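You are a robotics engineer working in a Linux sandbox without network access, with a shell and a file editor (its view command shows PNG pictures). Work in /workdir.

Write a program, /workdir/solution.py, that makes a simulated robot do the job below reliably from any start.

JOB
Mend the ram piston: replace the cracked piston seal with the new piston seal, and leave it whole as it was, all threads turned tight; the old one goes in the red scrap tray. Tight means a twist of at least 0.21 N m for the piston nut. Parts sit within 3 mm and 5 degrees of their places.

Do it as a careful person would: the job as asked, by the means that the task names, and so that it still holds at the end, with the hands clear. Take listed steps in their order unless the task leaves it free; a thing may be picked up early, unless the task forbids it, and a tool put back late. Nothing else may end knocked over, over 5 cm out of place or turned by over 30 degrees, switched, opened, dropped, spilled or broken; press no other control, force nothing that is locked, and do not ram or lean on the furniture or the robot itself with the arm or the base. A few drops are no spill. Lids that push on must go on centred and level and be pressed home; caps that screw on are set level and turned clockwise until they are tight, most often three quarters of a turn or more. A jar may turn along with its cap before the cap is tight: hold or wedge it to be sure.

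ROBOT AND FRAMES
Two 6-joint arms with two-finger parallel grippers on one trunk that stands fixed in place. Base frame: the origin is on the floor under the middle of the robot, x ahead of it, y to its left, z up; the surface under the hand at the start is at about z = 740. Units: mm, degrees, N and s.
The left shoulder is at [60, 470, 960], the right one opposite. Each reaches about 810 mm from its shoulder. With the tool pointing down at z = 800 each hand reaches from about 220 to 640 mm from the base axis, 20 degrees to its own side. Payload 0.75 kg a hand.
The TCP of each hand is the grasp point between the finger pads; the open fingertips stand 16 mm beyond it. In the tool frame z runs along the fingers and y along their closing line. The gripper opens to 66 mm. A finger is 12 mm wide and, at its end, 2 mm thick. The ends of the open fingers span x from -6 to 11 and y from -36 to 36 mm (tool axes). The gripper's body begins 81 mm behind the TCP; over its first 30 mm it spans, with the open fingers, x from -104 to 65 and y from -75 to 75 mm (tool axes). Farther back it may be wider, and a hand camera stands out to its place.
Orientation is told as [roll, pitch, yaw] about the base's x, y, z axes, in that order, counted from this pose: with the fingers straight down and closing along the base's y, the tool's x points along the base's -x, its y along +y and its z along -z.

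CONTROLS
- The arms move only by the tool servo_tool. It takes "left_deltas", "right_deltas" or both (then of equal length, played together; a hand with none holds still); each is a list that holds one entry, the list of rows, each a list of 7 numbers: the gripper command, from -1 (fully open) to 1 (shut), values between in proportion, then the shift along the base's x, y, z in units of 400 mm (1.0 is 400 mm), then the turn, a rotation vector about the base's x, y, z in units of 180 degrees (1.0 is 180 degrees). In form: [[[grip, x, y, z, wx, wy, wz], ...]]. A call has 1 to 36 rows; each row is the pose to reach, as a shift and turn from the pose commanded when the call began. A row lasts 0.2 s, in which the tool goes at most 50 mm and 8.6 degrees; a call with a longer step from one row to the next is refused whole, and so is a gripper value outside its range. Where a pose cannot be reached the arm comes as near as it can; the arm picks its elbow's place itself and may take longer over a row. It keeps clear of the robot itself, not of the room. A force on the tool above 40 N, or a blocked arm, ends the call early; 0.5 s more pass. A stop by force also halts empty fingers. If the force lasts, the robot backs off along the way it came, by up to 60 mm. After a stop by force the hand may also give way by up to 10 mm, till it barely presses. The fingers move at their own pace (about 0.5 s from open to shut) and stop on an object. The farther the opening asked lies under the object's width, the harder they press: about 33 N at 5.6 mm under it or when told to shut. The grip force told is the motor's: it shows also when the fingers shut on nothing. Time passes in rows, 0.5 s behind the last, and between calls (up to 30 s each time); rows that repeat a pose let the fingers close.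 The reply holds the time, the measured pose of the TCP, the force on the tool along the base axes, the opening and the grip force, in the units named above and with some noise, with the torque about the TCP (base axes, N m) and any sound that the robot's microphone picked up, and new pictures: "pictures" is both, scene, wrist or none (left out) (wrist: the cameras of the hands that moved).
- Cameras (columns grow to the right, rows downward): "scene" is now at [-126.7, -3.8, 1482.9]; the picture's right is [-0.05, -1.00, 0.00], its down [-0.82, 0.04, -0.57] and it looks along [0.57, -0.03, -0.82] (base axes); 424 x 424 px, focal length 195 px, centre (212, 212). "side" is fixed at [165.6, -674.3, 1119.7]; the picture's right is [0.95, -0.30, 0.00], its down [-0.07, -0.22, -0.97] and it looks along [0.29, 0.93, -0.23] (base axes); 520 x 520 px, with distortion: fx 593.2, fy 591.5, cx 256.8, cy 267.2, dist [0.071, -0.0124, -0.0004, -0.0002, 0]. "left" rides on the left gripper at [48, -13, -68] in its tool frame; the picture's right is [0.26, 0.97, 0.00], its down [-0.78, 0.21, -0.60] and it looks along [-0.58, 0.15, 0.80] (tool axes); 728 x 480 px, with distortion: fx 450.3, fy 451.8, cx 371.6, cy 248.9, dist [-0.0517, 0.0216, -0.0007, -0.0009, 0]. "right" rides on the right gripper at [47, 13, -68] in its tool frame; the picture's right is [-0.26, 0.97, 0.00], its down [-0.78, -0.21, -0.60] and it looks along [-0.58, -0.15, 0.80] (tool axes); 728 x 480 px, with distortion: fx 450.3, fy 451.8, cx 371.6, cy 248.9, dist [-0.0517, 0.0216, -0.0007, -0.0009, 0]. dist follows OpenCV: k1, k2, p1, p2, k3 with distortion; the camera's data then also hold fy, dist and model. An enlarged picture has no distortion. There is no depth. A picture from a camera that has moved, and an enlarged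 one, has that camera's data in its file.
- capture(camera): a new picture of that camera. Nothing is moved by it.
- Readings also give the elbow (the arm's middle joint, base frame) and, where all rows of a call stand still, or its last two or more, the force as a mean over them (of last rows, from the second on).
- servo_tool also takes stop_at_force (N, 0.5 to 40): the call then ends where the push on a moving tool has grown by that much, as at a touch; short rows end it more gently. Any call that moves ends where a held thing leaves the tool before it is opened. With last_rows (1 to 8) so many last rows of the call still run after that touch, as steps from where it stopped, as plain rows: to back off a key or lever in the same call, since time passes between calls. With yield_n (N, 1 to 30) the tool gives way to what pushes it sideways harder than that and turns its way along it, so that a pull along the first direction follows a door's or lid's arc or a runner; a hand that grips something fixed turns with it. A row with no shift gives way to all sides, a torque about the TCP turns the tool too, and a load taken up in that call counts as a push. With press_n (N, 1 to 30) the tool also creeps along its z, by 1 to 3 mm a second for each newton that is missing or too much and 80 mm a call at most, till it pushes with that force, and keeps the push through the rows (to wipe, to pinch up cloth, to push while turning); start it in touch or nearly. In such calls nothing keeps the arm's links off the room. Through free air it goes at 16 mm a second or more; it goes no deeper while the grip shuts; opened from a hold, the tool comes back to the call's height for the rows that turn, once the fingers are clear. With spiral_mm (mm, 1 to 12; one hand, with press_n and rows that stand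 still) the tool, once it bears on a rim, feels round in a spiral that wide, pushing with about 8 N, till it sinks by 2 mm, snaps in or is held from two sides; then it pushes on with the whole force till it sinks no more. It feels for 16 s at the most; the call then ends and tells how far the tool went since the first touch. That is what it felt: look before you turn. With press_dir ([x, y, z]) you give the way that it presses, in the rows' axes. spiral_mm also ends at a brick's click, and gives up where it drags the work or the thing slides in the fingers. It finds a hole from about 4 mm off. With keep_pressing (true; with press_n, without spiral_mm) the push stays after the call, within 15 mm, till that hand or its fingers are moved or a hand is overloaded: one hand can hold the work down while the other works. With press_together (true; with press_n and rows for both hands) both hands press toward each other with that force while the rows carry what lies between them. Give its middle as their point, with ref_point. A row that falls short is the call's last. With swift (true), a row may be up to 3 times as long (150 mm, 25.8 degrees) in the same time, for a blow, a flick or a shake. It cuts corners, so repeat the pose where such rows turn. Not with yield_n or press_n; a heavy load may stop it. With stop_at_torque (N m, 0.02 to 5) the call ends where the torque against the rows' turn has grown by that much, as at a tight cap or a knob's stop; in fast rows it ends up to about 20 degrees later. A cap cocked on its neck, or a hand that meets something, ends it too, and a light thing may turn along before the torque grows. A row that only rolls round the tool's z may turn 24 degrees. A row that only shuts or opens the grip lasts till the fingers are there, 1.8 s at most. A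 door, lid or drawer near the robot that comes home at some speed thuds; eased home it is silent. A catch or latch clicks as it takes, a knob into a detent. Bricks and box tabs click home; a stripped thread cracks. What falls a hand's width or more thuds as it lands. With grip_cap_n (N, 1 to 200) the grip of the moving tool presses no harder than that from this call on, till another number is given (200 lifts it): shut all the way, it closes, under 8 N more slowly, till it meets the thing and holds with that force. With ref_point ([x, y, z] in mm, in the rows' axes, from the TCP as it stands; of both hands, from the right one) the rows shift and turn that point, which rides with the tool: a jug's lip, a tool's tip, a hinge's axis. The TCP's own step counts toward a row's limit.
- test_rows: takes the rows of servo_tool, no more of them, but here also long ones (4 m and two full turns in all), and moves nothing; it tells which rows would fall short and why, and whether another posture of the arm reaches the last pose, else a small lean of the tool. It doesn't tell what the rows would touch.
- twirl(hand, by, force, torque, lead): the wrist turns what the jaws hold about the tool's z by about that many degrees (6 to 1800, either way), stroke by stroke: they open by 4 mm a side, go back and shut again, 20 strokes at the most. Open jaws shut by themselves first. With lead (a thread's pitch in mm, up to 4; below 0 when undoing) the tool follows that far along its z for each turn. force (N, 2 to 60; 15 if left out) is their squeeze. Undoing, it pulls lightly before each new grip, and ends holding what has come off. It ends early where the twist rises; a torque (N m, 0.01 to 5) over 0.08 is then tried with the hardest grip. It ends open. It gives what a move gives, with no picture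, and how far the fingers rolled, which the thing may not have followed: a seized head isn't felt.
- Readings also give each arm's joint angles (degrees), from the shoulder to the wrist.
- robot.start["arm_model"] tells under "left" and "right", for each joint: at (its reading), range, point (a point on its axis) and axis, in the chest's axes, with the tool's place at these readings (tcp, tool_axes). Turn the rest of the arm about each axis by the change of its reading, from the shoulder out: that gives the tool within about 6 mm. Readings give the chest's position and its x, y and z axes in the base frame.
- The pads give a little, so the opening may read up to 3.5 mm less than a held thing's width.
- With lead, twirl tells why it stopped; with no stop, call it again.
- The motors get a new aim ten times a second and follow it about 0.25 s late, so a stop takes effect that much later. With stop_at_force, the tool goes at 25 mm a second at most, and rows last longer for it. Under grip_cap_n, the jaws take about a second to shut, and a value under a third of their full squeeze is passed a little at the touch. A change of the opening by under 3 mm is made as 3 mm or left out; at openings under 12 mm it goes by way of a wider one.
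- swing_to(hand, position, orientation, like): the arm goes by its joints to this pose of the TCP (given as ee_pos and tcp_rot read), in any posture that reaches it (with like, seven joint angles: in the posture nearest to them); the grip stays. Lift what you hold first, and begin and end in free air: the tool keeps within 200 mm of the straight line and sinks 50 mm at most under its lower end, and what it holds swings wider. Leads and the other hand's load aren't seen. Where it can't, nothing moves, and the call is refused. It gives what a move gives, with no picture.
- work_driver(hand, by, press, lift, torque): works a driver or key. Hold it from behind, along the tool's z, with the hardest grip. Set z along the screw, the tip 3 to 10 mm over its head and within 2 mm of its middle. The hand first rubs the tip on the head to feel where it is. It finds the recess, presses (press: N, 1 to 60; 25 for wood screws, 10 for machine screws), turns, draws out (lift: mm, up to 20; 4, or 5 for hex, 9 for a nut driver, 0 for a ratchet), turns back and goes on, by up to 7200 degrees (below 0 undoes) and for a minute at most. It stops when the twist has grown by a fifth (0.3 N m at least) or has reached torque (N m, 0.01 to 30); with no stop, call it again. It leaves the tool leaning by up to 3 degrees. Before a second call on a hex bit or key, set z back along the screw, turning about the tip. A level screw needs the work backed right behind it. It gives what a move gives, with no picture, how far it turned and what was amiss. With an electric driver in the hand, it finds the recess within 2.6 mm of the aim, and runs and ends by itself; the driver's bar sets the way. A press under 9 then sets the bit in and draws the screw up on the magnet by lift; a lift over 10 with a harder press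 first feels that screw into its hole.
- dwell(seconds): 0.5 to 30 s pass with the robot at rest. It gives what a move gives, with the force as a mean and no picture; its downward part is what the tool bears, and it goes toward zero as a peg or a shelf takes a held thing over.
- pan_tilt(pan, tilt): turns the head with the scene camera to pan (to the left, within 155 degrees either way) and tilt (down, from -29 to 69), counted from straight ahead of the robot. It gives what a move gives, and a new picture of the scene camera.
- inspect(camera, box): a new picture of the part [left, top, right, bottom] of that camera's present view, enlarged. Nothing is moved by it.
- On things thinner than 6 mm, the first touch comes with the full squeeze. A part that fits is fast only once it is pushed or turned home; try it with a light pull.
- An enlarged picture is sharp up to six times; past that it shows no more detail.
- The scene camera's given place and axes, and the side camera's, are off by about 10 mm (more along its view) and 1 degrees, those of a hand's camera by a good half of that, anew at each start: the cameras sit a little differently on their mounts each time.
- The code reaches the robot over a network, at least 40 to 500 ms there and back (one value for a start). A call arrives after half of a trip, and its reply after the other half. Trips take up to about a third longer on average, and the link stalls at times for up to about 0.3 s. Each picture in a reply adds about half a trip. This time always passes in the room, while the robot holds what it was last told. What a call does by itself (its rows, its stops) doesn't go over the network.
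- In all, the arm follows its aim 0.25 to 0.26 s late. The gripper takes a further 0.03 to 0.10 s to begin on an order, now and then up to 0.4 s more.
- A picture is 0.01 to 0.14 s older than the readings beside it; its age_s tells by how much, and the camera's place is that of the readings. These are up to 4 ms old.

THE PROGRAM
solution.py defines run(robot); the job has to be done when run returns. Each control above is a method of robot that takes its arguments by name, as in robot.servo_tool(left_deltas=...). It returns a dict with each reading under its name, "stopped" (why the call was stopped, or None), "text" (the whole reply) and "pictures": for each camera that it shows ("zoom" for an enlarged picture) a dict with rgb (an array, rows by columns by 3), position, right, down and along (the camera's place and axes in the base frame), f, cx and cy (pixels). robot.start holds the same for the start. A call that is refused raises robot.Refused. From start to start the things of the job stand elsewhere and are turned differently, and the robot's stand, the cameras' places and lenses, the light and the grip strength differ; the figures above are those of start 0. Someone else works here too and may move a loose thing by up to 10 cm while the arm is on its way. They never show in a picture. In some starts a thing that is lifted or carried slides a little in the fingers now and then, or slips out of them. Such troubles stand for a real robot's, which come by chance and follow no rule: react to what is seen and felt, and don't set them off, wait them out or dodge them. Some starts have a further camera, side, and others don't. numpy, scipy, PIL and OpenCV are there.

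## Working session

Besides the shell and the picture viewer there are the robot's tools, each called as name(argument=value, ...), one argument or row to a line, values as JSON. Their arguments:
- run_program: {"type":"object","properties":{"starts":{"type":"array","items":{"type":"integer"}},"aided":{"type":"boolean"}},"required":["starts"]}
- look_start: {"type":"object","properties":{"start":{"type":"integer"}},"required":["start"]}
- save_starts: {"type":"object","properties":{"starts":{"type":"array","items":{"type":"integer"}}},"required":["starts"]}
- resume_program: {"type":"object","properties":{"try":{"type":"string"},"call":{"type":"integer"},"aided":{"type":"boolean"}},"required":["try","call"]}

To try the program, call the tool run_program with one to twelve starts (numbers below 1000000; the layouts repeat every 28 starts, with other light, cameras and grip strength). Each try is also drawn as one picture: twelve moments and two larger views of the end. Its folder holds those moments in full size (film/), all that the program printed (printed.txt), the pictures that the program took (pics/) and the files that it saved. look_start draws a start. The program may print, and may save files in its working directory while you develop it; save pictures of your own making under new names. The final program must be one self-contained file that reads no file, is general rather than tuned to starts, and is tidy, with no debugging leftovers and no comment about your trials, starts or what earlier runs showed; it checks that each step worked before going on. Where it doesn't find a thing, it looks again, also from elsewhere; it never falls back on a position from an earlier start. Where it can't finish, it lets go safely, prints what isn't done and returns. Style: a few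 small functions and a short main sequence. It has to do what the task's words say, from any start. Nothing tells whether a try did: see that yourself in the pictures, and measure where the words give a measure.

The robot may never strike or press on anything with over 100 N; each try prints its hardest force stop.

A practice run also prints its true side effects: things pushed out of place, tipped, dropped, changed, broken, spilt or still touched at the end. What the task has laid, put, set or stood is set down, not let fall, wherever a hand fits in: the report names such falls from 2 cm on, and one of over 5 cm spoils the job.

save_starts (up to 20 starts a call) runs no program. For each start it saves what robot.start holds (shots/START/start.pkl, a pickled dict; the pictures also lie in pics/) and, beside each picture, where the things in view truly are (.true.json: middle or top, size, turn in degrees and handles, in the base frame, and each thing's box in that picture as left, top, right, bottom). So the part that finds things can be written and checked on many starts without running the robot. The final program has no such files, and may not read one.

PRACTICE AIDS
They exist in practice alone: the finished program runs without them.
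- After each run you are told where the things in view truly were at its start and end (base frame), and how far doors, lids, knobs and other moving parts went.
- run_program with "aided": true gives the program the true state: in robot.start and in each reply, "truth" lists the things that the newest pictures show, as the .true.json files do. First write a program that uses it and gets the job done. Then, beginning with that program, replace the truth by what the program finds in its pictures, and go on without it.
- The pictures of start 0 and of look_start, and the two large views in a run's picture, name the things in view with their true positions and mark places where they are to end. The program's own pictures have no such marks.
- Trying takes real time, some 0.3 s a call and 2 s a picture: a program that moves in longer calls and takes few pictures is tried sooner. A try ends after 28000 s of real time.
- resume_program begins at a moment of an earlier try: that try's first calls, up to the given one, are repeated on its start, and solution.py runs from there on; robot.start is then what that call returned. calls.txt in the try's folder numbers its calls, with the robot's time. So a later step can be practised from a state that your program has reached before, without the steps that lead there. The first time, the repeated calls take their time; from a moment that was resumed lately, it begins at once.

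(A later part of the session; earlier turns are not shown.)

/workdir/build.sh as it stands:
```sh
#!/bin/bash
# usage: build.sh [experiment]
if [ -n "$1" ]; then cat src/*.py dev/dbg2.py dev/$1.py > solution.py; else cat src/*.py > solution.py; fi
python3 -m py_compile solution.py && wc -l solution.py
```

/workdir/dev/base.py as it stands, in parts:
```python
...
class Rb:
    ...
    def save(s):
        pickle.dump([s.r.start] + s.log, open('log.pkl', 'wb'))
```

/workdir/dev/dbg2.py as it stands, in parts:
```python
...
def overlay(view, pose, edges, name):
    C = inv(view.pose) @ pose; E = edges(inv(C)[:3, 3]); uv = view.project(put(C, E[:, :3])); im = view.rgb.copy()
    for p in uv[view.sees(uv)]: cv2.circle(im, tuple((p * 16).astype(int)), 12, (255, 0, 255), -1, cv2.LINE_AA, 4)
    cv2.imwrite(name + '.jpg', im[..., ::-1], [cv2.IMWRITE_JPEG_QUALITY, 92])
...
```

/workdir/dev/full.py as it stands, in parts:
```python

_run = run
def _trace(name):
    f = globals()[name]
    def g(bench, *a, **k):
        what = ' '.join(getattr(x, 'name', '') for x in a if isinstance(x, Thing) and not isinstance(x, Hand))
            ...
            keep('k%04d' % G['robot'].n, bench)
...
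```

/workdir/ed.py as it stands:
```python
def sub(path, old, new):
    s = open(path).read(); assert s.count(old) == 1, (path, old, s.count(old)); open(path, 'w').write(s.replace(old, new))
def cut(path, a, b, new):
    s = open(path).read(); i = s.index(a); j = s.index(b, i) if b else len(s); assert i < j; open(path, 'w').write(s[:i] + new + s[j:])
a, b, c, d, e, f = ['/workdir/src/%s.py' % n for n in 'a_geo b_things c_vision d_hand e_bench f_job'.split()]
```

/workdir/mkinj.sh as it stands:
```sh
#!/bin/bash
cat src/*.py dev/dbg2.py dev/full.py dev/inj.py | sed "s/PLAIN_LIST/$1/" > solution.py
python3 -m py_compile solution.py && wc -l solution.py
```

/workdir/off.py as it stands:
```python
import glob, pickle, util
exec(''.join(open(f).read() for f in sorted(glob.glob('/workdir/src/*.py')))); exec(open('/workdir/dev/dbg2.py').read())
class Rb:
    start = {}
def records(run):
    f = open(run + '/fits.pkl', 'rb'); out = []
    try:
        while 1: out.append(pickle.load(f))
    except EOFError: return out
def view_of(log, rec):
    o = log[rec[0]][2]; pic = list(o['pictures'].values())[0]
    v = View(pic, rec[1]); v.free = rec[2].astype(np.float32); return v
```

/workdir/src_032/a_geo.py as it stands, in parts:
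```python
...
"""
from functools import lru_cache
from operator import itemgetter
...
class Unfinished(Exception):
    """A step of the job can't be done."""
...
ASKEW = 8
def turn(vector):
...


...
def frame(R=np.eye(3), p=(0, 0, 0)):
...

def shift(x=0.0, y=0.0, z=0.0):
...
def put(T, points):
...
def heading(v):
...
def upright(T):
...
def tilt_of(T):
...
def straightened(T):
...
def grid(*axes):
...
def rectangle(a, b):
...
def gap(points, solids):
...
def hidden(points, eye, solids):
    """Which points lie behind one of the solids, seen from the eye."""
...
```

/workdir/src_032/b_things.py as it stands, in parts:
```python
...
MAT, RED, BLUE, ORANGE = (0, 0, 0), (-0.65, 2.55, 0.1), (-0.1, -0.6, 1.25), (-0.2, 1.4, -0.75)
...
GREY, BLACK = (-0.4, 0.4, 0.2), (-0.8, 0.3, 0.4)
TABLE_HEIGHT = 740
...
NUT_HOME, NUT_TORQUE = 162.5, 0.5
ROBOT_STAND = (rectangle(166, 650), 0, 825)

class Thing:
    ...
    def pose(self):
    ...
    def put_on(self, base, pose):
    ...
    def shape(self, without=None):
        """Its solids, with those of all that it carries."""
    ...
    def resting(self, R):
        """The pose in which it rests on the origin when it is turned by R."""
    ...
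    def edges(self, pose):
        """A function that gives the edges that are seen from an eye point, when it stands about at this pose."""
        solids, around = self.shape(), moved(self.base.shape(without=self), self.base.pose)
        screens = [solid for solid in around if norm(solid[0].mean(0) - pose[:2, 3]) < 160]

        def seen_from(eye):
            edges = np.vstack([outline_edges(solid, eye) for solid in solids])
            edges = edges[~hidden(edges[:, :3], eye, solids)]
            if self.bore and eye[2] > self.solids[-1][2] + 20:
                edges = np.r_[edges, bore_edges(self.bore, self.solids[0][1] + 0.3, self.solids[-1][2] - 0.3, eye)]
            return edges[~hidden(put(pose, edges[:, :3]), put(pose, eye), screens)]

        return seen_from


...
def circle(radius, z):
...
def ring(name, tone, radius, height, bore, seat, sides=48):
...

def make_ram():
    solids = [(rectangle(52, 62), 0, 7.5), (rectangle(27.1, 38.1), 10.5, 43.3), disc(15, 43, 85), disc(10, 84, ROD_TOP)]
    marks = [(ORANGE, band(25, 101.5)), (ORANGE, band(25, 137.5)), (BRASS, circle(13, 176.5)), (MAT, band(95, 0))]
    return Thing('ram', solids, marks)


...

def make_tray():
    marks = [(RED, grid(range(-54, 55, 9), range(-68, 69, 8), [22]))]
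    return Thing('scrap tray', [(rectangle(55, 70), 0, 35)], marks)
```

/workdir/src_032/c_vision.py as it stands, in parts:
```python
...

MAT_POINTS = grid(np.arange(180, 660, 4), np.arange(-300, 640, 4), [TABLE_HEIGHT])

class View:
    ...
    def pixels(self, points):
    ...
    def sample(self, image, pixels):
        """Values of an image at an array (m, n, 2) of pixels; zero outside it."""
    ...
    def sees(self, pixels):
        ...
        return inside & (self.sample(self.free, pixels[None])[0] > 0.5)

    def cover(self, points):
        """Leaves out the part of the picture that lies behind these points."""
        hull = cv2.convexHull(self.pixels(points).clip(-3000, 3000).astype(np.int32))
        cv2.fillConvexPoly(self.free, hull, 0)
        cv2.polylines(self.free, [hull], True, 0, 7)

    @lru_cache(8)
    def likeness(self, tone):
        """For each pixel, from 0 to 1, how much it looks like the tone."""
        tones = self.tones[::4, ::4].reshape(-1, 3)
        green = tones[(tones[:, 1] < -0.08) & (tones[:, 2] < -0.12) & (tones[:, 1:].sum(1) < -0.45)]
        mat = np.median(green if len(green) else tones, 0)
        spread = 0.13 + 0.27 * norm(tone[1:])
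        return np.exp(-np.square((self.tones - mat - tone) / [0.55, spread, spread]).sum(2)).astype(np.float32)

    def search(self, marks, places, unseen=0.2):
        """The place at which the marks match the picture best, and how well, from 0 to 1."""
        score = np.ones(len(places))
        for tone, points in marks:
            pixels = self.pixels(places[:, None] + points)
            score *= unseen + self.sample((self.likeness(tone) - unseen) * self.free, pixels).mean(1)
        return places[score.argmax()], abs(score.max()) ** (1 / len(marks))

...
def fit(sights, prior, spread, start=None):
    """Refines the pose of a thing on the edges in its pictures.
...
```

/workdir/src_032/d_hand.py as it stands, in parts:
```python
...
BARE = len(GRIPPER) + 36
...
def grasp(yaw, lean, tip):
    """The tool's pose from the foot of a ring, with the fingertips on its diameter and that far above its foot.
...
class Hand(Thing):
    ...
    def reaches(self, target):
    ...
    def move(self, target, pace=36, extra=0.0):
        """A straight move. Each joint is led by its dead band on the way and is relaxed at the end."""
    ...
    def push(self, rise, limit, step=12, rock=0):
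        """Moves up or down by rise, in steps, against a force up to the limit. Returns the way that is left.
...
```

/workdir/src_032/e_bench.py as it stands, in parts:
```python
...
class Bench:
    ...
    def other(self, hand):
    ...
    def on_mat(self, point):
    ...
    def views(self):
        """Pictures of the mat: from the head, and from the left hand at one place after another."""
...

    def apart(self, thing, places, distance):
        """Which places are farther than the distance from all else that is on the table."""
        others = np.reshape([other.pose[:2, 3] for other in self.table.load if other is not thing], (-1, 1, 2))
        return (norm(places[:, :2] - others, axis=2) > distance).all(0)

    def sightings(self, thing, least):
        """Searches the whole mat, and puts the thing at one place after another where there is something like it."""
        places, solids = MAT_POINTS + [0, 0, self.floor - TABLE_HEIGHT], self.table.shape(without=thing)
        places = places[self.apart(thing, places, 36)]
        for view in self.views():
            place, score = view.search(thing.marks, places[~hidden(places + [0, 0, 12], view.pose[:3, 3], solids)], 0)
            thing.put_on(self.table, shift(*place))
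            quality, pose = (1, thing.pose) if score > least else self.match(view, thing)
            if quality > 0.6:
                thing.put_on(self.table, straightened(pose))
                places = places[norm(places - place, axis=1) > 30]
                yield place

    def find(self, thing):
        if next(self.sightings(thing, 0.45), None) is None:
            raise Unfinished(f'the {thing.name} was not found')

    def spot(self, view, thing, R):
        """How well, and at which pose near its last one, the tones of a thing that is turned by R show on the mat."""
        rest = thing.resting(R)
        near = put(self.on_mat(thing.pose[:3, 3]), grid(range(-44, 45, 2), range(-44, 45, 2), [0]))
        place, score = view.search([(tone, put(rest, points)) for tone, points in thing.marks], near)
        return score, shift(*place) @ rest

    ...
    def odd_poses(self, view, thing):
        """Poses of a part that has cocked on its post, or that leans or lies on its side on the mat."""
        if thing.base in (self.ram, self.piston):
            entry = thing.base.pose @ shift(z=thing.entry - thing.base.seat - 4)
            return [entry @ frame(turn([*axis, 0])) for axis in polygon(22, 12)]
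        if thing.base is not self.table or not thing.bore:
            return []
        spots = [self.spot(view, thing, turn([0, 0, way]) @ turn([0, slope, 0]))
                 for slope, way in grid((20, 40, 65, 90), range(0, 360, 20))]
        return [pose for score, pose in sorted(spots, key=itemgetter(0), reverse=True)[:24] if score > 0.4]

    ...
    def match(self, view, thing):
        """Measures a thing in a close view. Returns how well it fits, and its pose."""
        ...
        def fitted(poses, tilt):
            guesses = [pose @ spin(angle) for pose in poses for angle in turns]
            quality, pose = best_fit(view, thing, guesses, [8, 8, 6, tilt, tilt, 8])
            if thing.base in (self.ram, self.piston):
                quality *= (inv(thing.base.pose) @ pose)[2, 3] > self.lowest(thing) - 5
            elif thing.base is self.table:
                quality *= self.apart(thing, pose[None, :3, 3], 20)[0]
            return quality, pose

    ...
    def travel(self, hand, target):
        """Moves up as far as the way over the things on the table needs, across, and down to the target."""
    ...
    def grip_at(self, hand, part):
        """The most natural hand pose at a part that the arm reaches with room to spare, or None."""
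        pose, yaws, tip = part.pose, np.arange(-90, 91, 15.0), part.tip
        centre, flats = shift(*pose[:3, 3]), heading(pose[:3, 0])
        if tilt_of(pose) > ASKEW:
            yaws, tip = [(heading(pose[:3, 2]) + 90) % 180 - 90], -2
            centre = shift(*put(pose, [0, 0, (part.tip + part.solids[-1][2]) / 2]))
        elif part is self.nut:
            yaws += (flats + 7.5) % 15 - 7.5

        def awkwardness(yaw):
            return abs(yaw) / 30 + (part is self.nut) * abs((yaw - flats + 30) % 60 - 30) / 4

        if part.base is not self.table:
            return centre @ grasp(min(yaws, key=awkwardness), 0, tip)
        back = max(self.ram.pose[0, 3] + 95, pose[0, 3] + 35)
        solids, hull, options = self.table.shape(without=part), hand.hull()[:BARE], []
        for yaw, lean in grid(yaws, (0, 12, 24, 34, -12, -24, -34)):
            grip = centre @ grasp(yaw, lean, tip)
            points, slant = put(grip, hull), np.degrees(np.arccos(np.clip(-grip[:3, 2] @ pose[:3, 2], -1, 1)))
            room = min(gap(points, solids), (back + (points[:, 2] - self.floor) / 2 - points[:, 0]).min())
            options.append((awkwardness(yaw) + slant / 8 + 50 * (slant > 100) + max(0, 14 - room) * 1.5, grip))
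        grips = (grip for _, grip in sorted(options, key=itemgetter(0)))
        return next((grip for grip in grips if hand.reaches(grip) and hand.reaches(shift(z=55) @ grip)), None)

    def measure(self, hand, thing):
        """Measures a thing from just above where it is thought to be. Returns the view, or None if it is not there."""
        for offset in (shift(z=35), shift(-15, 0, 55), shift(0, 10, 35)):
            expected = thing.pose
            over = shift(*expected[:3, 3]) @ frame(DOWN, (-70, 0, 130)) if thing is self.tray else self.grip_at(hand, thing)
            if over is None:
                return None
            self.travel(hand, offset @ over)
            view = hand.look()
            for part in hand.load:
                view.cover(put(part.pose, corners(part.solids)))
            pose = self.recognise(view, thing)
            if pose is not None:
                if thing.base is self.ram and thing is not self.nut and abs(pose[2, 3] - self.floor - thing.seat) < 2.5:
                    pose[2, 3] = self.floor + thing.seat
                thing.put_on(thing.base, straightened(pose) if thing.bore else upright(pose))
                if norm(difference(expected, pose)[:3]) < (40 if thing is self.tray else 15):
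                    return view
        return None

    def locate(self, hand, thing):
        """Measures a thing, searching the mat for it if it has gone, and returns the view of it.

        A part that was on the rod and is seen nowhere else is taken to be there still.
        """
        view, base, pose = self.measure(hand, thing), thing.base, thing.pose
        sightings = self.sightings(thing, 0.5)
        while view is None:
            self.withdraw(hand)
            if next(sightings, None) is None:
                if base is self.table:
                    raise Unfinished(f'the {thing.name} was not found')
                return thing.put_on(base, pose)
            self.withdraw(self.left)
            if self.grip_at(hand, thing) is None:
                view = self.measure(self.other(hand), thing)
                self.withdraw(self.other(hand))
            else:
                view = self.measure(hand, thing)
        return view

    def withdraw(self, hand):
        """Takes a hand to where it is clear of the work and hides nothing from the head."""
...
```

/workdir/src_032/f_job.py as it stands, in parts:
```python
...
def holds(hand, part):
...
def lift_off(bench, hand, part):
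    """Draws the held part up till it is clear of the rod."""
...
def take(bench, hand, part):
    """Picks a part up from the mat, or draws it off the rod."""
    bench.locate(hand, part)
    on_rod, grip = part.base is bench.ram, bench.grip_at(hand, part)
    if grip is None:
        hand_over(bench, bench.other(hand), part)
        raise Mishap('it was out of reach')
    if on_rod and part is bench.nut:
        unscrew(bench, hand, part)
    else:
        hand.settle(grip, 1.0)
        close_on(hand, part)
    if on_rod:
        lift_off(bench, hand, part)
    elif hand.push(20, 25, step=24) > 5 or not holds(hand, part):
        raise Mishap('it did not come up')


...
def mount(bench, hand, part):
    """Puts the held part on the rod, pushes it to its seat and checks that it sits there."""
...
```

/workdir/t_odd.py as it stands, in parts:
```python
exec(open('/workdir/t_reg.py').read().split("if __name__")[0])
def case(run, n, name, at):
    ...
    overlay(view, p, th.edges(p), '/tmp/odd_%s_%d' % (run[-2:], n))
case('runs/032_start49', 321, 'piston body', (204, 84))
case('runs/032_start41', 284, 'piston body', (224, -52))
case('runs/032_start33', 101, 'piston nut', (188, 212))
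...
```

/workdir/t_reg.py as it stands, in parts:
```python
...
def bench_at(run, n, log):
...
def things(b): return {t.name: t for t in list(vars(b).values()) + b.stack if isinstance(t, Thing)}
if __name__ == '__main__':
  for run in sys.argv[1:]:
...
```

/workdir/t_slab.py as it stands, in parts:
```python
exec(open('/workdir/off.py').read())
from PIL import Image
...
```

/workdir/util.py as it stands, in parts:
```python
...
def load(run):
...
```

```bash
cd /workdir && cat > e1.py <<'E'
exec(open('ed.py').read())
cut(c, "    @lru_cache(8)", "    def search(", '''    @cached_property
    def contrasts(self):
        """The tones counted from those of the mat nearby, which takes out shadows and colour casts."""
        tones = self.tones[::4, ::4]
        green = (tones[..., 1:2] < -0.08) & (tones[..., 2:] < -0.12) & (tones[..., 1:2] + tones[..., 2:] < -0.45)
        usual = np.median(tones[green[..., 0] | ~green.any()], 0)
        sums = cv2.GaussianBlur(np.dstack([tones - usual, np.ones_like(green)]) * green, (0, 0), 8)
        return self.tones - usual - cv2.resize(sums[..., :3] / (sums[..., 3:] + 0.05), self.size)

    @lru_cache(8)
    def likeness(self, tone):
        """For each pixel, from 0 to 1, how much it looks like the tone."""
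        spread = 0.13 + 0.27 * norm(tone[1:])
        return np.exp(-np.square((self.contrasts - tone) / [0.55, spread, spread]).sum(2)).astype(np.float32)

''')
sub(a, "from functools import lru_cache", "from functools import cached_property, lru_cache")
sub(b, "ROBOT_STAND = (rectangle(166, 650), 0, 825)", "ROBOT_STAND = (rectangle(175, 640), 768, 838)")
sub(b, "if norm(solid[0].mean(0) - pose[:2, 3]) < 160]", "if gap(pose[None, :3, 3], [solid]) < 130]")
sub(c, "np.arange(180, 660, 4)", "np.arange(172, 660, 4)")
E
python3 e1.py && python3 t_odd.py
```

```text
49 321 piston body upright 0.28 [('0.36', 40, -19), ('0.35', 40, -40), ('0.35', 89, -19), ('0.34', 89, -59)]
     (-0.2, 1.4, -0.75) 0.44     (0.55, 0.35, 0.25) 0.48     (0.2, 0.3, 0.35) 0.2     (0, 0, 0) 0.43
   match 0.25 [202.   90.1 771.8] tilt 3
41 284 piston body upright 0.25 [('0.40', 65, 160), ('0.38', 65, 180), ('0.36', 19, -160), ('0.35', 39, -140)]
     (-0.2, 1.4, -0.75) 0.38     (0.55, 0.35, 0.25) 0.31     (0.2, 0.3, 0.35) 0.13     (0, 0, 0) 0.75
   match 0.00 [224.  -52.  770.1] tilt 0
33 101 piston nut upright 0.41 [('0.71', 65, 160), ('0.69', 65, 180), ('0.66', 89, 180), ('0.65', 89, -160)]
     (-0.2, 0.5, -0.7) 0.57     (0, 0, 0) 0.89
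   match 0.90 [167.  230.9 748.2] tilt 1
45 103 piston nut upright 0.39 [('0.65', 65, 180), ('0.64', 65, 160), ('0.63', 89, 180), ('0.59', 89, 160)]
     (-0.2, 0.5, -0.7) 0.5     (0, 0, 0) 0.85
   match 0.88 [165.2  97.9 746.9] tilt 0
54 220 guide ring upright 0.72 [('0.72', 39, -160), ('0.71', 39, -140), ('0.69', 20, 180), ('0.68', 39, 180)]
     (-0.2, 1.4, -0.75) 0.56     (0, 0, 0) 0.91
   match 0.00 [462.8 269.2 743.9] tilt 0
```

```bash
cd /workdir && cat > t_odd2.py <<'E'
exec(open('/workdir/t_reg.py').read().split("if __name__")[0])
for run,n,at,way in (('runs/032_start49',321,(210,95),0),('runs/032_start41',284,(203,-26),180)):
    log = util.load(run); rec = [r for r in records(run) if r[0] == n][0]
    b = bench_at(run, n, log); th = b.piston; view = view_of(log, rec)
    th.put_on(b.table, b.on_mat(at))
    best=(0,None)
    gs=[b.spot(view, th, turn([0,0,w])@turn([0,90,0]))[1] for w in range(way-30,way+31,10)]
    gs+=[b.on_mat((at[0]+dx,at[1]+dy))@th.resting(turn([0,0,way])@turn([0,90,0])) for dx in (-8,0,8) for dy in (-8,0,8)]
    res=[fit([(view, th.edges(g))], g, [8,8,6,15,15,8]) for g in gs]
    print(np.round([r[0] for r in res],2))
    q,p=max(res,key=itemgetter(0)); print(q,put(p,[0,0,29]),tilt_of(p),heading(p[:3,2]))
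    R=turn([0,0,heading(p[:3,2])])@turn([0,90,0]); p2=frame(R,p[:3,3])
    for tone,pts in th.marks:
        px=view.pixels(put(p2,pts))[None]; print(tone, np.round(np.median(view.sample(view.contrasts.astype(np.float32),px)[0],0),2).tolist(), view.sample(view.likeness(tone),px).mean().round(2))
    overlay(view,p,th.edges(p),'/tmp/o%d'%n)
E
python3 t_odd2.py; python3 - <<'E'
from PIL import Image
a=Image.open('/tmp/o321.jpg').crop((250,0,450,170)).resize((600,510)); b=Image.open('/tmp/o284.jpg').crop((50,0,250,170)).resize((600,510))
M=Image.new('RGB',(1200,510)); M.paste(a,(0,0)); M.paste(b,(600,0)); M.save('/workdir/t.png')
E
```

```text
[0.3 0.6 0.8 0.4 0.8 0.8 0.5 0.7 0.8 0.7 0.4 0.5 0.3 0.3 0.3 0.3]
0.8153846153846154 [207.1  95.7 765. ] 89.89406581026684 2.6448757899322533
(-0.2, 1.4, -0.75) [0.20000000298023224, 1.409999966621399, -0.8700000047683716] 0.52
(0.55, 0.35, 0.25) [0.9300000071525574, 0.3199999928474426, 0.18000000715255737] 0.59
(0.2, 0.3, 0.35) [-0.1599999964237213, 0.07000000029802322, 0.019999999552965164] 0.07
(0, 0, 0) [-0.38999998569488525, 0.33000001311302185, 0.23999999463558197] 0.0
[0.2 0.5 0.7 0.7 0.8 0.8 0.2 0.5 0.5 0.4 0.8 0.8 0.4 0.3 0.3 0.2]
0.8026315789473685 [198.2 -29.4 767.1] 89.97264203628006 -178.51255531674414
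(-0.2, 1.4, -0.75) [0.4399999976158142, 1.3799999952316284, -0.7400000095367432] 0.25
(0.55, 0.35, 0.25) [0.800000011920929, 0.30000001192092896, 0.15000000596046448] 0.63
(0.2, 0.3, 0.35) [0.0, 0.0, 0.0] 0.11
(0, 0, 0) [0.6399999856948853, 0.2199999988079071, 0.20999999344348907] 0.34
```

View /workdir/t.png

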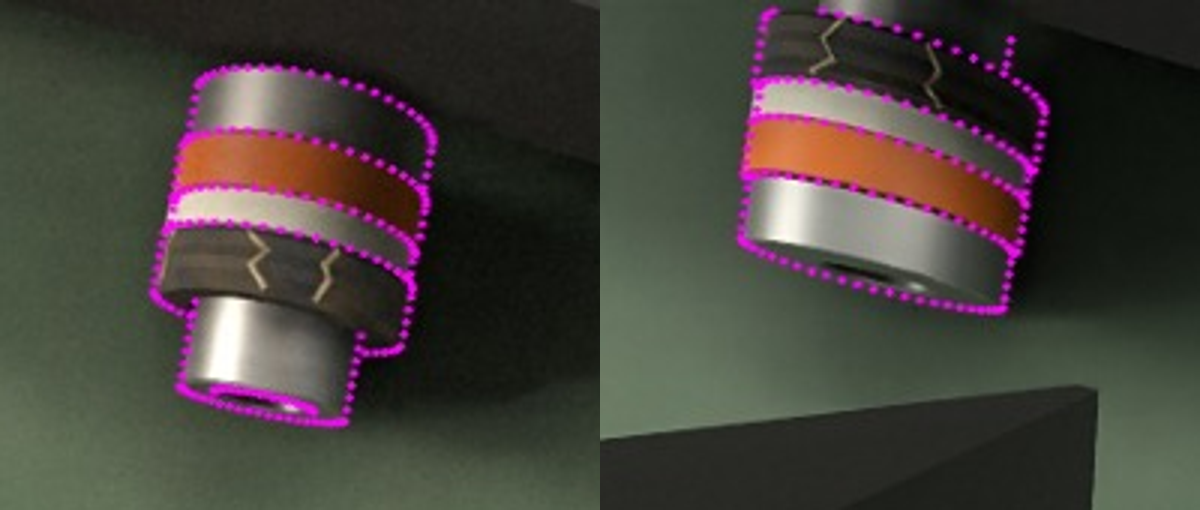

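```bash
cd /workdir && cat > e2.py <<'E'
exec(open('ed.py').read())
sub(e, "for tone, points in thing.marks], near)", "for tone, points in thing.marks[:2]], near)")
sub(e, "[:24] if score > 0.4]", "[:24] if score > 0.35]")
cut(e, "    def apart(", "    def find(", '''    def apart(self, thing, places, distance):
        """Which places are too far from the other parts on the mat for one of those to be taken for the thing."""
        others = [other.pose[:2, 3] for other in self.table.load if other is not thing and other.bore and thing.bore]
        return (norm(places[:, :2] - np.reshape(others, (-1, 1, 2)), axis=2) > distance).all(0)

    def sightings(self, thing, least):
        """Searches the whole mat, and puts the thing at one place after another where there is something like it."""
        places, solids = MAT_POINTS + [0, 0, self.floor - TABLE_HEIGHT], self.table.shape(without=thing)
        places, before = places[self.apart(thing, places, 36)], (thing.base or self.table, thing.pose)
        for view in self.views():
            place, score = view.search(thing.marks, places[~hidden(places + [0, 0, 12], view.pose[:3, 3], solids)], 0)
            thing.put_on(self.table, shift(*place))
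            quality, pose = (1, thing.pose) if score > least else self.match(view, thing)
            if quality > 0.6:
                thing.put_on(self.table, straightened(pose))
                places = places[norm(places - place, axis=1) > 30]
                yield place
            thing.put_on(*before)

''')
sub(e, "            elif thing.base is self.table:\n                quality *= self.apart(", "            elif thing.base is self.table and tilt_of(pose) < ASKEW:\n                quality *= self.apart(")
cut(e, "        back = max(self.ram", "    def measure(", '''        centre[0, 3], back = max(centre[0, 3], NEAREST_GRIP), max(self.ram.pose[0, 3] + 95, pose[0, 3] + 35)
        solids, hull, options = self.table.shape(without=part), hand.hull()[:BARE], []
        for yaw, lean in grid(yaws, (0, 12, 24, 34, -12, -24, -34, -45)):
            grip = centre @ grasp(yaw, lean, tip)
            points, slant = put(grip, hull), np.degrees(np.arccos(np.clip(-grip[:3, 2] @ pose[:3, 2], -1, 1)))
            room = gap(points, solids)
            if room > -3:
                room = min(room, (back + (points[:, 2] - self.floor) / 2 - points[:, 0]).min())
                eye = put(grip @ shift(z=-35), hand.mount[:3, 3])
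                blind = hidden(put(pose, circle(part.width / 2, part.solids[-1][2])), eye, solids).mean()
                cost = awkwardness(yaw) + slant / 8 + 50 * (slant > 100) + max(0, 14 - room) * 1.5 + 20 * blind
                options.append((cost, grip))
        grips = (grip for _, grip in sorted(options, key=itemgetter(0)))
        return next((grip for grip in grips if hand.reaches(grip) and hand.reaches(grip @ shift(z=-55))), None)

''')
sub(e, "for offset in (shift(z=35), shift(-15, 0, 55), shift(0, 10, 35)):", "for offset in (shift(z=-35), shift(15, 0, -55), shift(0, 10, -35)):")
sub(e, "self.travel(hand, offset @ over)", "self.travel(hand, over @ offset)")
cut(e, "        view, base, pose = self.measure(hand, thing)", "            self.withdraw(self.left)\n", '''        view, sightings = self.measure(hand, thing), self.sightings(thing, 0.5)
        while view is None:
            self.withdraw(hand)
            if next(sightings, None) is None:
                if thing.base is self.table:
                    raise Unfinished(f'the {thing.name} was not found')
                break
''')
sub(b, "ROBOT_STAND = (rectangle(175, 640), 768, 838)", "ROBOT_STAND = (rectangle(175, 640), 768, 838)\nNEAREST_GRIP, NEAREST_LIFT = 181, 215")
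sub(f, '''    if on_rod:
        lift_off(bench, hand, part)
    elif hand.push(20, 25, step=24) > 5 or not holds(hand, part):
''', '''    if part.pose[0, 3] < NEAREST_LIFT:
        hand.move(shift(NEAREST_LIFT - part.pose[0, 3], 0, 4) @ hand.pose, 10)
    if on_rod:
        lift_off(bench, hand, part)
    elif hand.push(20, 25, step=24) > 5 or not holds(hand, part):
''')
sub('/workdir/dev/dbg2.py', "    for p in uv[view.sees(uv)]:", "    for p in (uv[view.sees(uv)] if len(uv) else []):")
E
python3 e2.py && ./build.sh && python3 t_odd.py; time python3 t_reg.py runs/031_start103 runs/031_start122 2>&1 | tail -20
```

```text
1347 solution.py
49 321 piston body upright 0.39 [('0.58', 89, 0), ('0.58', 65, 0), ('0.50', 89, 180), ('0.50', 65, 180)]
     (-0.2, 1.4, -0.75) 0.55     (0.55, 0.35, 0.25) 0.62     (0.2, 0.3, 0.35) 0.25     (0, 0, 0) 0.0
   match 0.81 [206.8  95.7 764.9] tilt 90
41 284 piston body upright 0.25 [('0.43', 89, 180), ('0.43', 89, 0), ('0.43', 65, 0), ('0.40', 65, 180)]
     (-0.2, 1.4, -0.75) 0.26     (0.55, 0.35, 0.25) 0.72     (0.2, 0.3, 0.35) 0.08     (0, 0, 0) 0.34
   match 0.72 [198.  -29.5 767. ] tilt 89
33 101 piston nut upright 0.41 [('0.71', 65, 160), ('0.69', 65, 180), ('0.66', 89, 180), ('0.65', 89, -160)]
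     (-0.2, 0.5, -0.7) 0.57     (0, 0, 0) 0.89
   match 0.90 [167.  230.9 748.2] tilt 1
45 103 piston nut upright 0.39 [('0.65', 65, 180), ('0.64', 65, 160), ('0.63', 89, 180), ('0.59', 89, 160)]
     (-0.2, 0.5, -0.7) 0.5     (0, 0, 0) 0.85
   match 0.88 [165.2  97.9 746.9] tilt 0
54 220 guide ring upright 0.72 [('0.72', 39, -160), ('0.71', 39, -140), ('0.69', 20, 180), ('0.68', 39, 180)]
     (-0.2, 1.4, -0.75) 0.56     (0, 0, 0) 0.91
   match 0.80 [461.8 274.3 752.3] tilt 15
start103 312 scrap tray table q 0.71 -> 0.65 [-8.4  9.1 21.3] tilt 3.4 -> 2.4 0.6s
start103 528 guide ring ram q 0.94 -> 0.84 [ 0.2  0.1 -0.3] tilt 0.5 -> 2.2 0.0s
start103 533 end plate table q 0.55 -> 0.87 [-0.5 -0.2 -9. ] tilt 0.5 -> 2.2 0.1s
runs/031_start103 34 mean dq 0.003
start122 293 scrap tray table q 0.67 -> 0.60 [ 1.1 -0.4 -0.6] tilt 0.5 -> 1.0 0.6s
start122 313 scrap tray table q 0.81 -> 0.75 [-1.  -0.9 -0.3] tilt 3.4 -> 2.2 0.6s
start122 507 guide ring ram q 1.00 -> 0.85 [0.2 0.  0. ] tilt 0.3 -> 2.7 0.0s
runs/031_start122 31 mean dq -0.011
real	0m11.158s
user	0m10.597s
sys	0m0.435s
```

```bash
cd /workdir && cat > t_like.py <<'E'
import glob, util, numpy as np, pickle
def mod(d):
    g={}; exec(''.join(open(f).read() for f in sorted(glob.glob('/workdir/%s/*.py'%d))),g); return g
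O,Nw=mod('src_032'),mod('src')
exec(open('/workdir/off.py').read())
for run in sorted(glob.glob('runs/031_*')+glob.glob('runs/032_*')):
    log=util.load(run)
    zooms=[o['pictures']['zoom'] for n,k,o in log[1:] if n=='inspect']
    out=[]
    for nm,z in (('ram',zooms[0]),('tray',zooms[1]),('seal',zooms[2])):
        r=[]
        for g in (O,Nw):
            th={'ram':g['make_ram'](),'tray':g['make_tray'](),'seal':g['ring']('s',g['BLUE'],25.5,12,17.35,0)}[nm]
            v=g['View'](z); P=O['MAT_POINTS']
            if nm=='seal': P=P[np.abs(P[:,:2]-ram[:2]-[25,0]).max(1)>62]
            r.append(v.search(th.marks,P,0))
        if nm=='ram': ram=r[0][0]
        out.append('%s %.2f>%.2f d%d'%(nm,r[0][1],r[1][1],np.linalg.norm(r[0][0]-r[1][0])))
    P=grid(range(290,501,10),range(-280,571,10),[740]); b=[]
    for g in (O,Nw):
        v=g['View'](zooms[3]); b.append((v.sample(v.likeness(MAT),v.pixels(P)[None])>0.2).mean())
    out.append('bare %.2f>%.2f'%tuple(b))
    trays=[r for r in records(run) if r[3]=='scrap tray' and r[7]>0.5]
    if trays:
        rec=trays[-1]; s=[]
        for g in (O,Nw):
            v=g['View'](list(log[rec[0]][2]['pictures'].values())[0],rec[1]); v.free=rec[2].astype(np.float32)
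            th=ring('s',GREY,25.5,12,17.35,0)
            s.append(v.search([th.marks[0],(RED,np.r_[circle(10,0),circle(36,0)])],put(upright(rec[6]),grid(range(-40,41,2),range(-54,55,2),[4])))[1])
        out.append('intray %.2f>%.2f'%tuple(s))
    print(run[5:],' | '.join(out))
E
python3 t_like.py
```

```text
031_start103 ram 0.43>0.43 d0 | tray 0.59>0.58 d0 | seal 0.77>0.77 d0 | bare 0.82>0.83 | intray 0.70>0.69
031_start106 ram 0.61>0.61 d0 | tray 0.67>0.67 d0 | seal 0.87>0.87 d0 | bare 0.83>0.83 | intray 0.73>0.70
031_start107 ram 0.51>0.51 d0 | tray 0.67>0.67 d0 | seal 0.79>0.80 d0 | bare 0.86>0.86 | intray 0.79>0.78
031_start108 ram 0.40>0.40 d0 | tray 0.63>0.64 d0 | seal 0.75>0.74 d0 | bare 0.84>0.84 | intray 0.86>0.85
031_start109 ram 0.53>0.51 d0 | tray 0.68>0.68 d4 | seal 0.74>0.76 d0 | bare 0.87>0.87 | intray 0.79>0.78
031_start110 ram 0.39>0.38 d0 | tray 0.57>0.60 d4 | seal 0.70>0.75 d5 | bare 0.86>0.86
031_start111 ram 0.68>0.66 d0 | tray 0.64>0.65 d0 | seal 0.83>0.83 d0 | bare 0.83>0.83 | intray 0.78>0.77
031_start118 ram 0.56>0.56 d0 | tray 0.69>0.69 d0 | seal 0.75>0.75 d0 | bare 0.85>0.85 | intray 0.79>0.80
031_start122 ram 0.72>0.71 d0 | tray 0.68>0.68 d0 | seal 0.79>0.80 d0 | bare 0.88>0.88 | intray 0.76>0.75
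031_start123 ram 0.52>0.52 d0 | tray 0.65>0.65 d0 | seal 0.74>0.74 d4 | bare 0.86>0.86 | intray 0.79>0.78
031_start124 ram 0.42>0.42 d0 | tray 0.62>0.63 d0 | seal 0.81>0.82 d0 | bare 0.78>0.78 | intray 0.80>0.79
031_start127 ram 0.60>0.59 d0 | tray 0.67>0.67 d0 | seal 0.75>0.75 d0 | bare 0.87>0.87 | intray 0.82>0.81
032_start110 ram 0.37>0.37 d0 | tray 0.57>0.59 d0 | seal 0.67>0.71 d5 | bare 0.86>0.86 | intray 0.47>0.50
032_start118 ram 0.52>0.52 d0 | tray 0.69>0.69 d0 | seal 0.75>0.75 d0 | bare 0.85>0.85 | intray 0.44>0.45
032_start30 ram 0.51>0.50 d0 | tray 0.65>0.64 d0 | seal 0.84>0.85 d0 | bare 0.81>0.82
032_start31 ram 0.52>0.51 d0 | tray 0.67>0.66 d0 | seal 0.81>0.81 d0 | bare 0.81>0.81
032_start33 ram 0.68>0.68 d0 | tray 0.69>0.69 d0 | seal 0.74>0.74 d0 | bare 0.86>0.86
032_start34 ram 0.55>0.55 d0 | tray 0.66>0.65 d0 | seal 0.77>0.77 d0 | bare 0.83>0.83 | intray 0.49>0.50
032_start36 ram 0.46>0.45 d0 | tray 0.64>0.66 d0 | seal 0.76>0.76 d0 | bare 0.84>0.84 | intray 0.72>0.72
032_start39 ram 0.52>0.53 d0 | tray 0.64>0.67 d0 | seal 0.72>0.73 d0 | bare 0.85>0.85
032_start41 ram 0.42>0.41 d0 | tray 0.64>0.64 d0 | seal 0.76>0.77 d4 | bare 0.84>0.84
032_start45 ram 0.62>0.61 d0 | tray 0.69>0.69 d0 | seal 0.75>0.75 d0 | bare 0.89>0.89
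032_start49 ram 0.48>0.48 d0 | tray 0.62>0.64 d4 | seal 0.74>0.75 d0 | bare 0.81>0.82
032_start54 ram 0.39>0.39 d0 | tray 0.62>0.65 d0 | seal 0.72>0.74 d0 | bare 0.89>0.89
```

```bash
cd /workdir && ./mkinj.sh "[[299.7,188.5,1126.5],[391.5,390.8,1067.4]]"
```

```text
1474 solution.py
```

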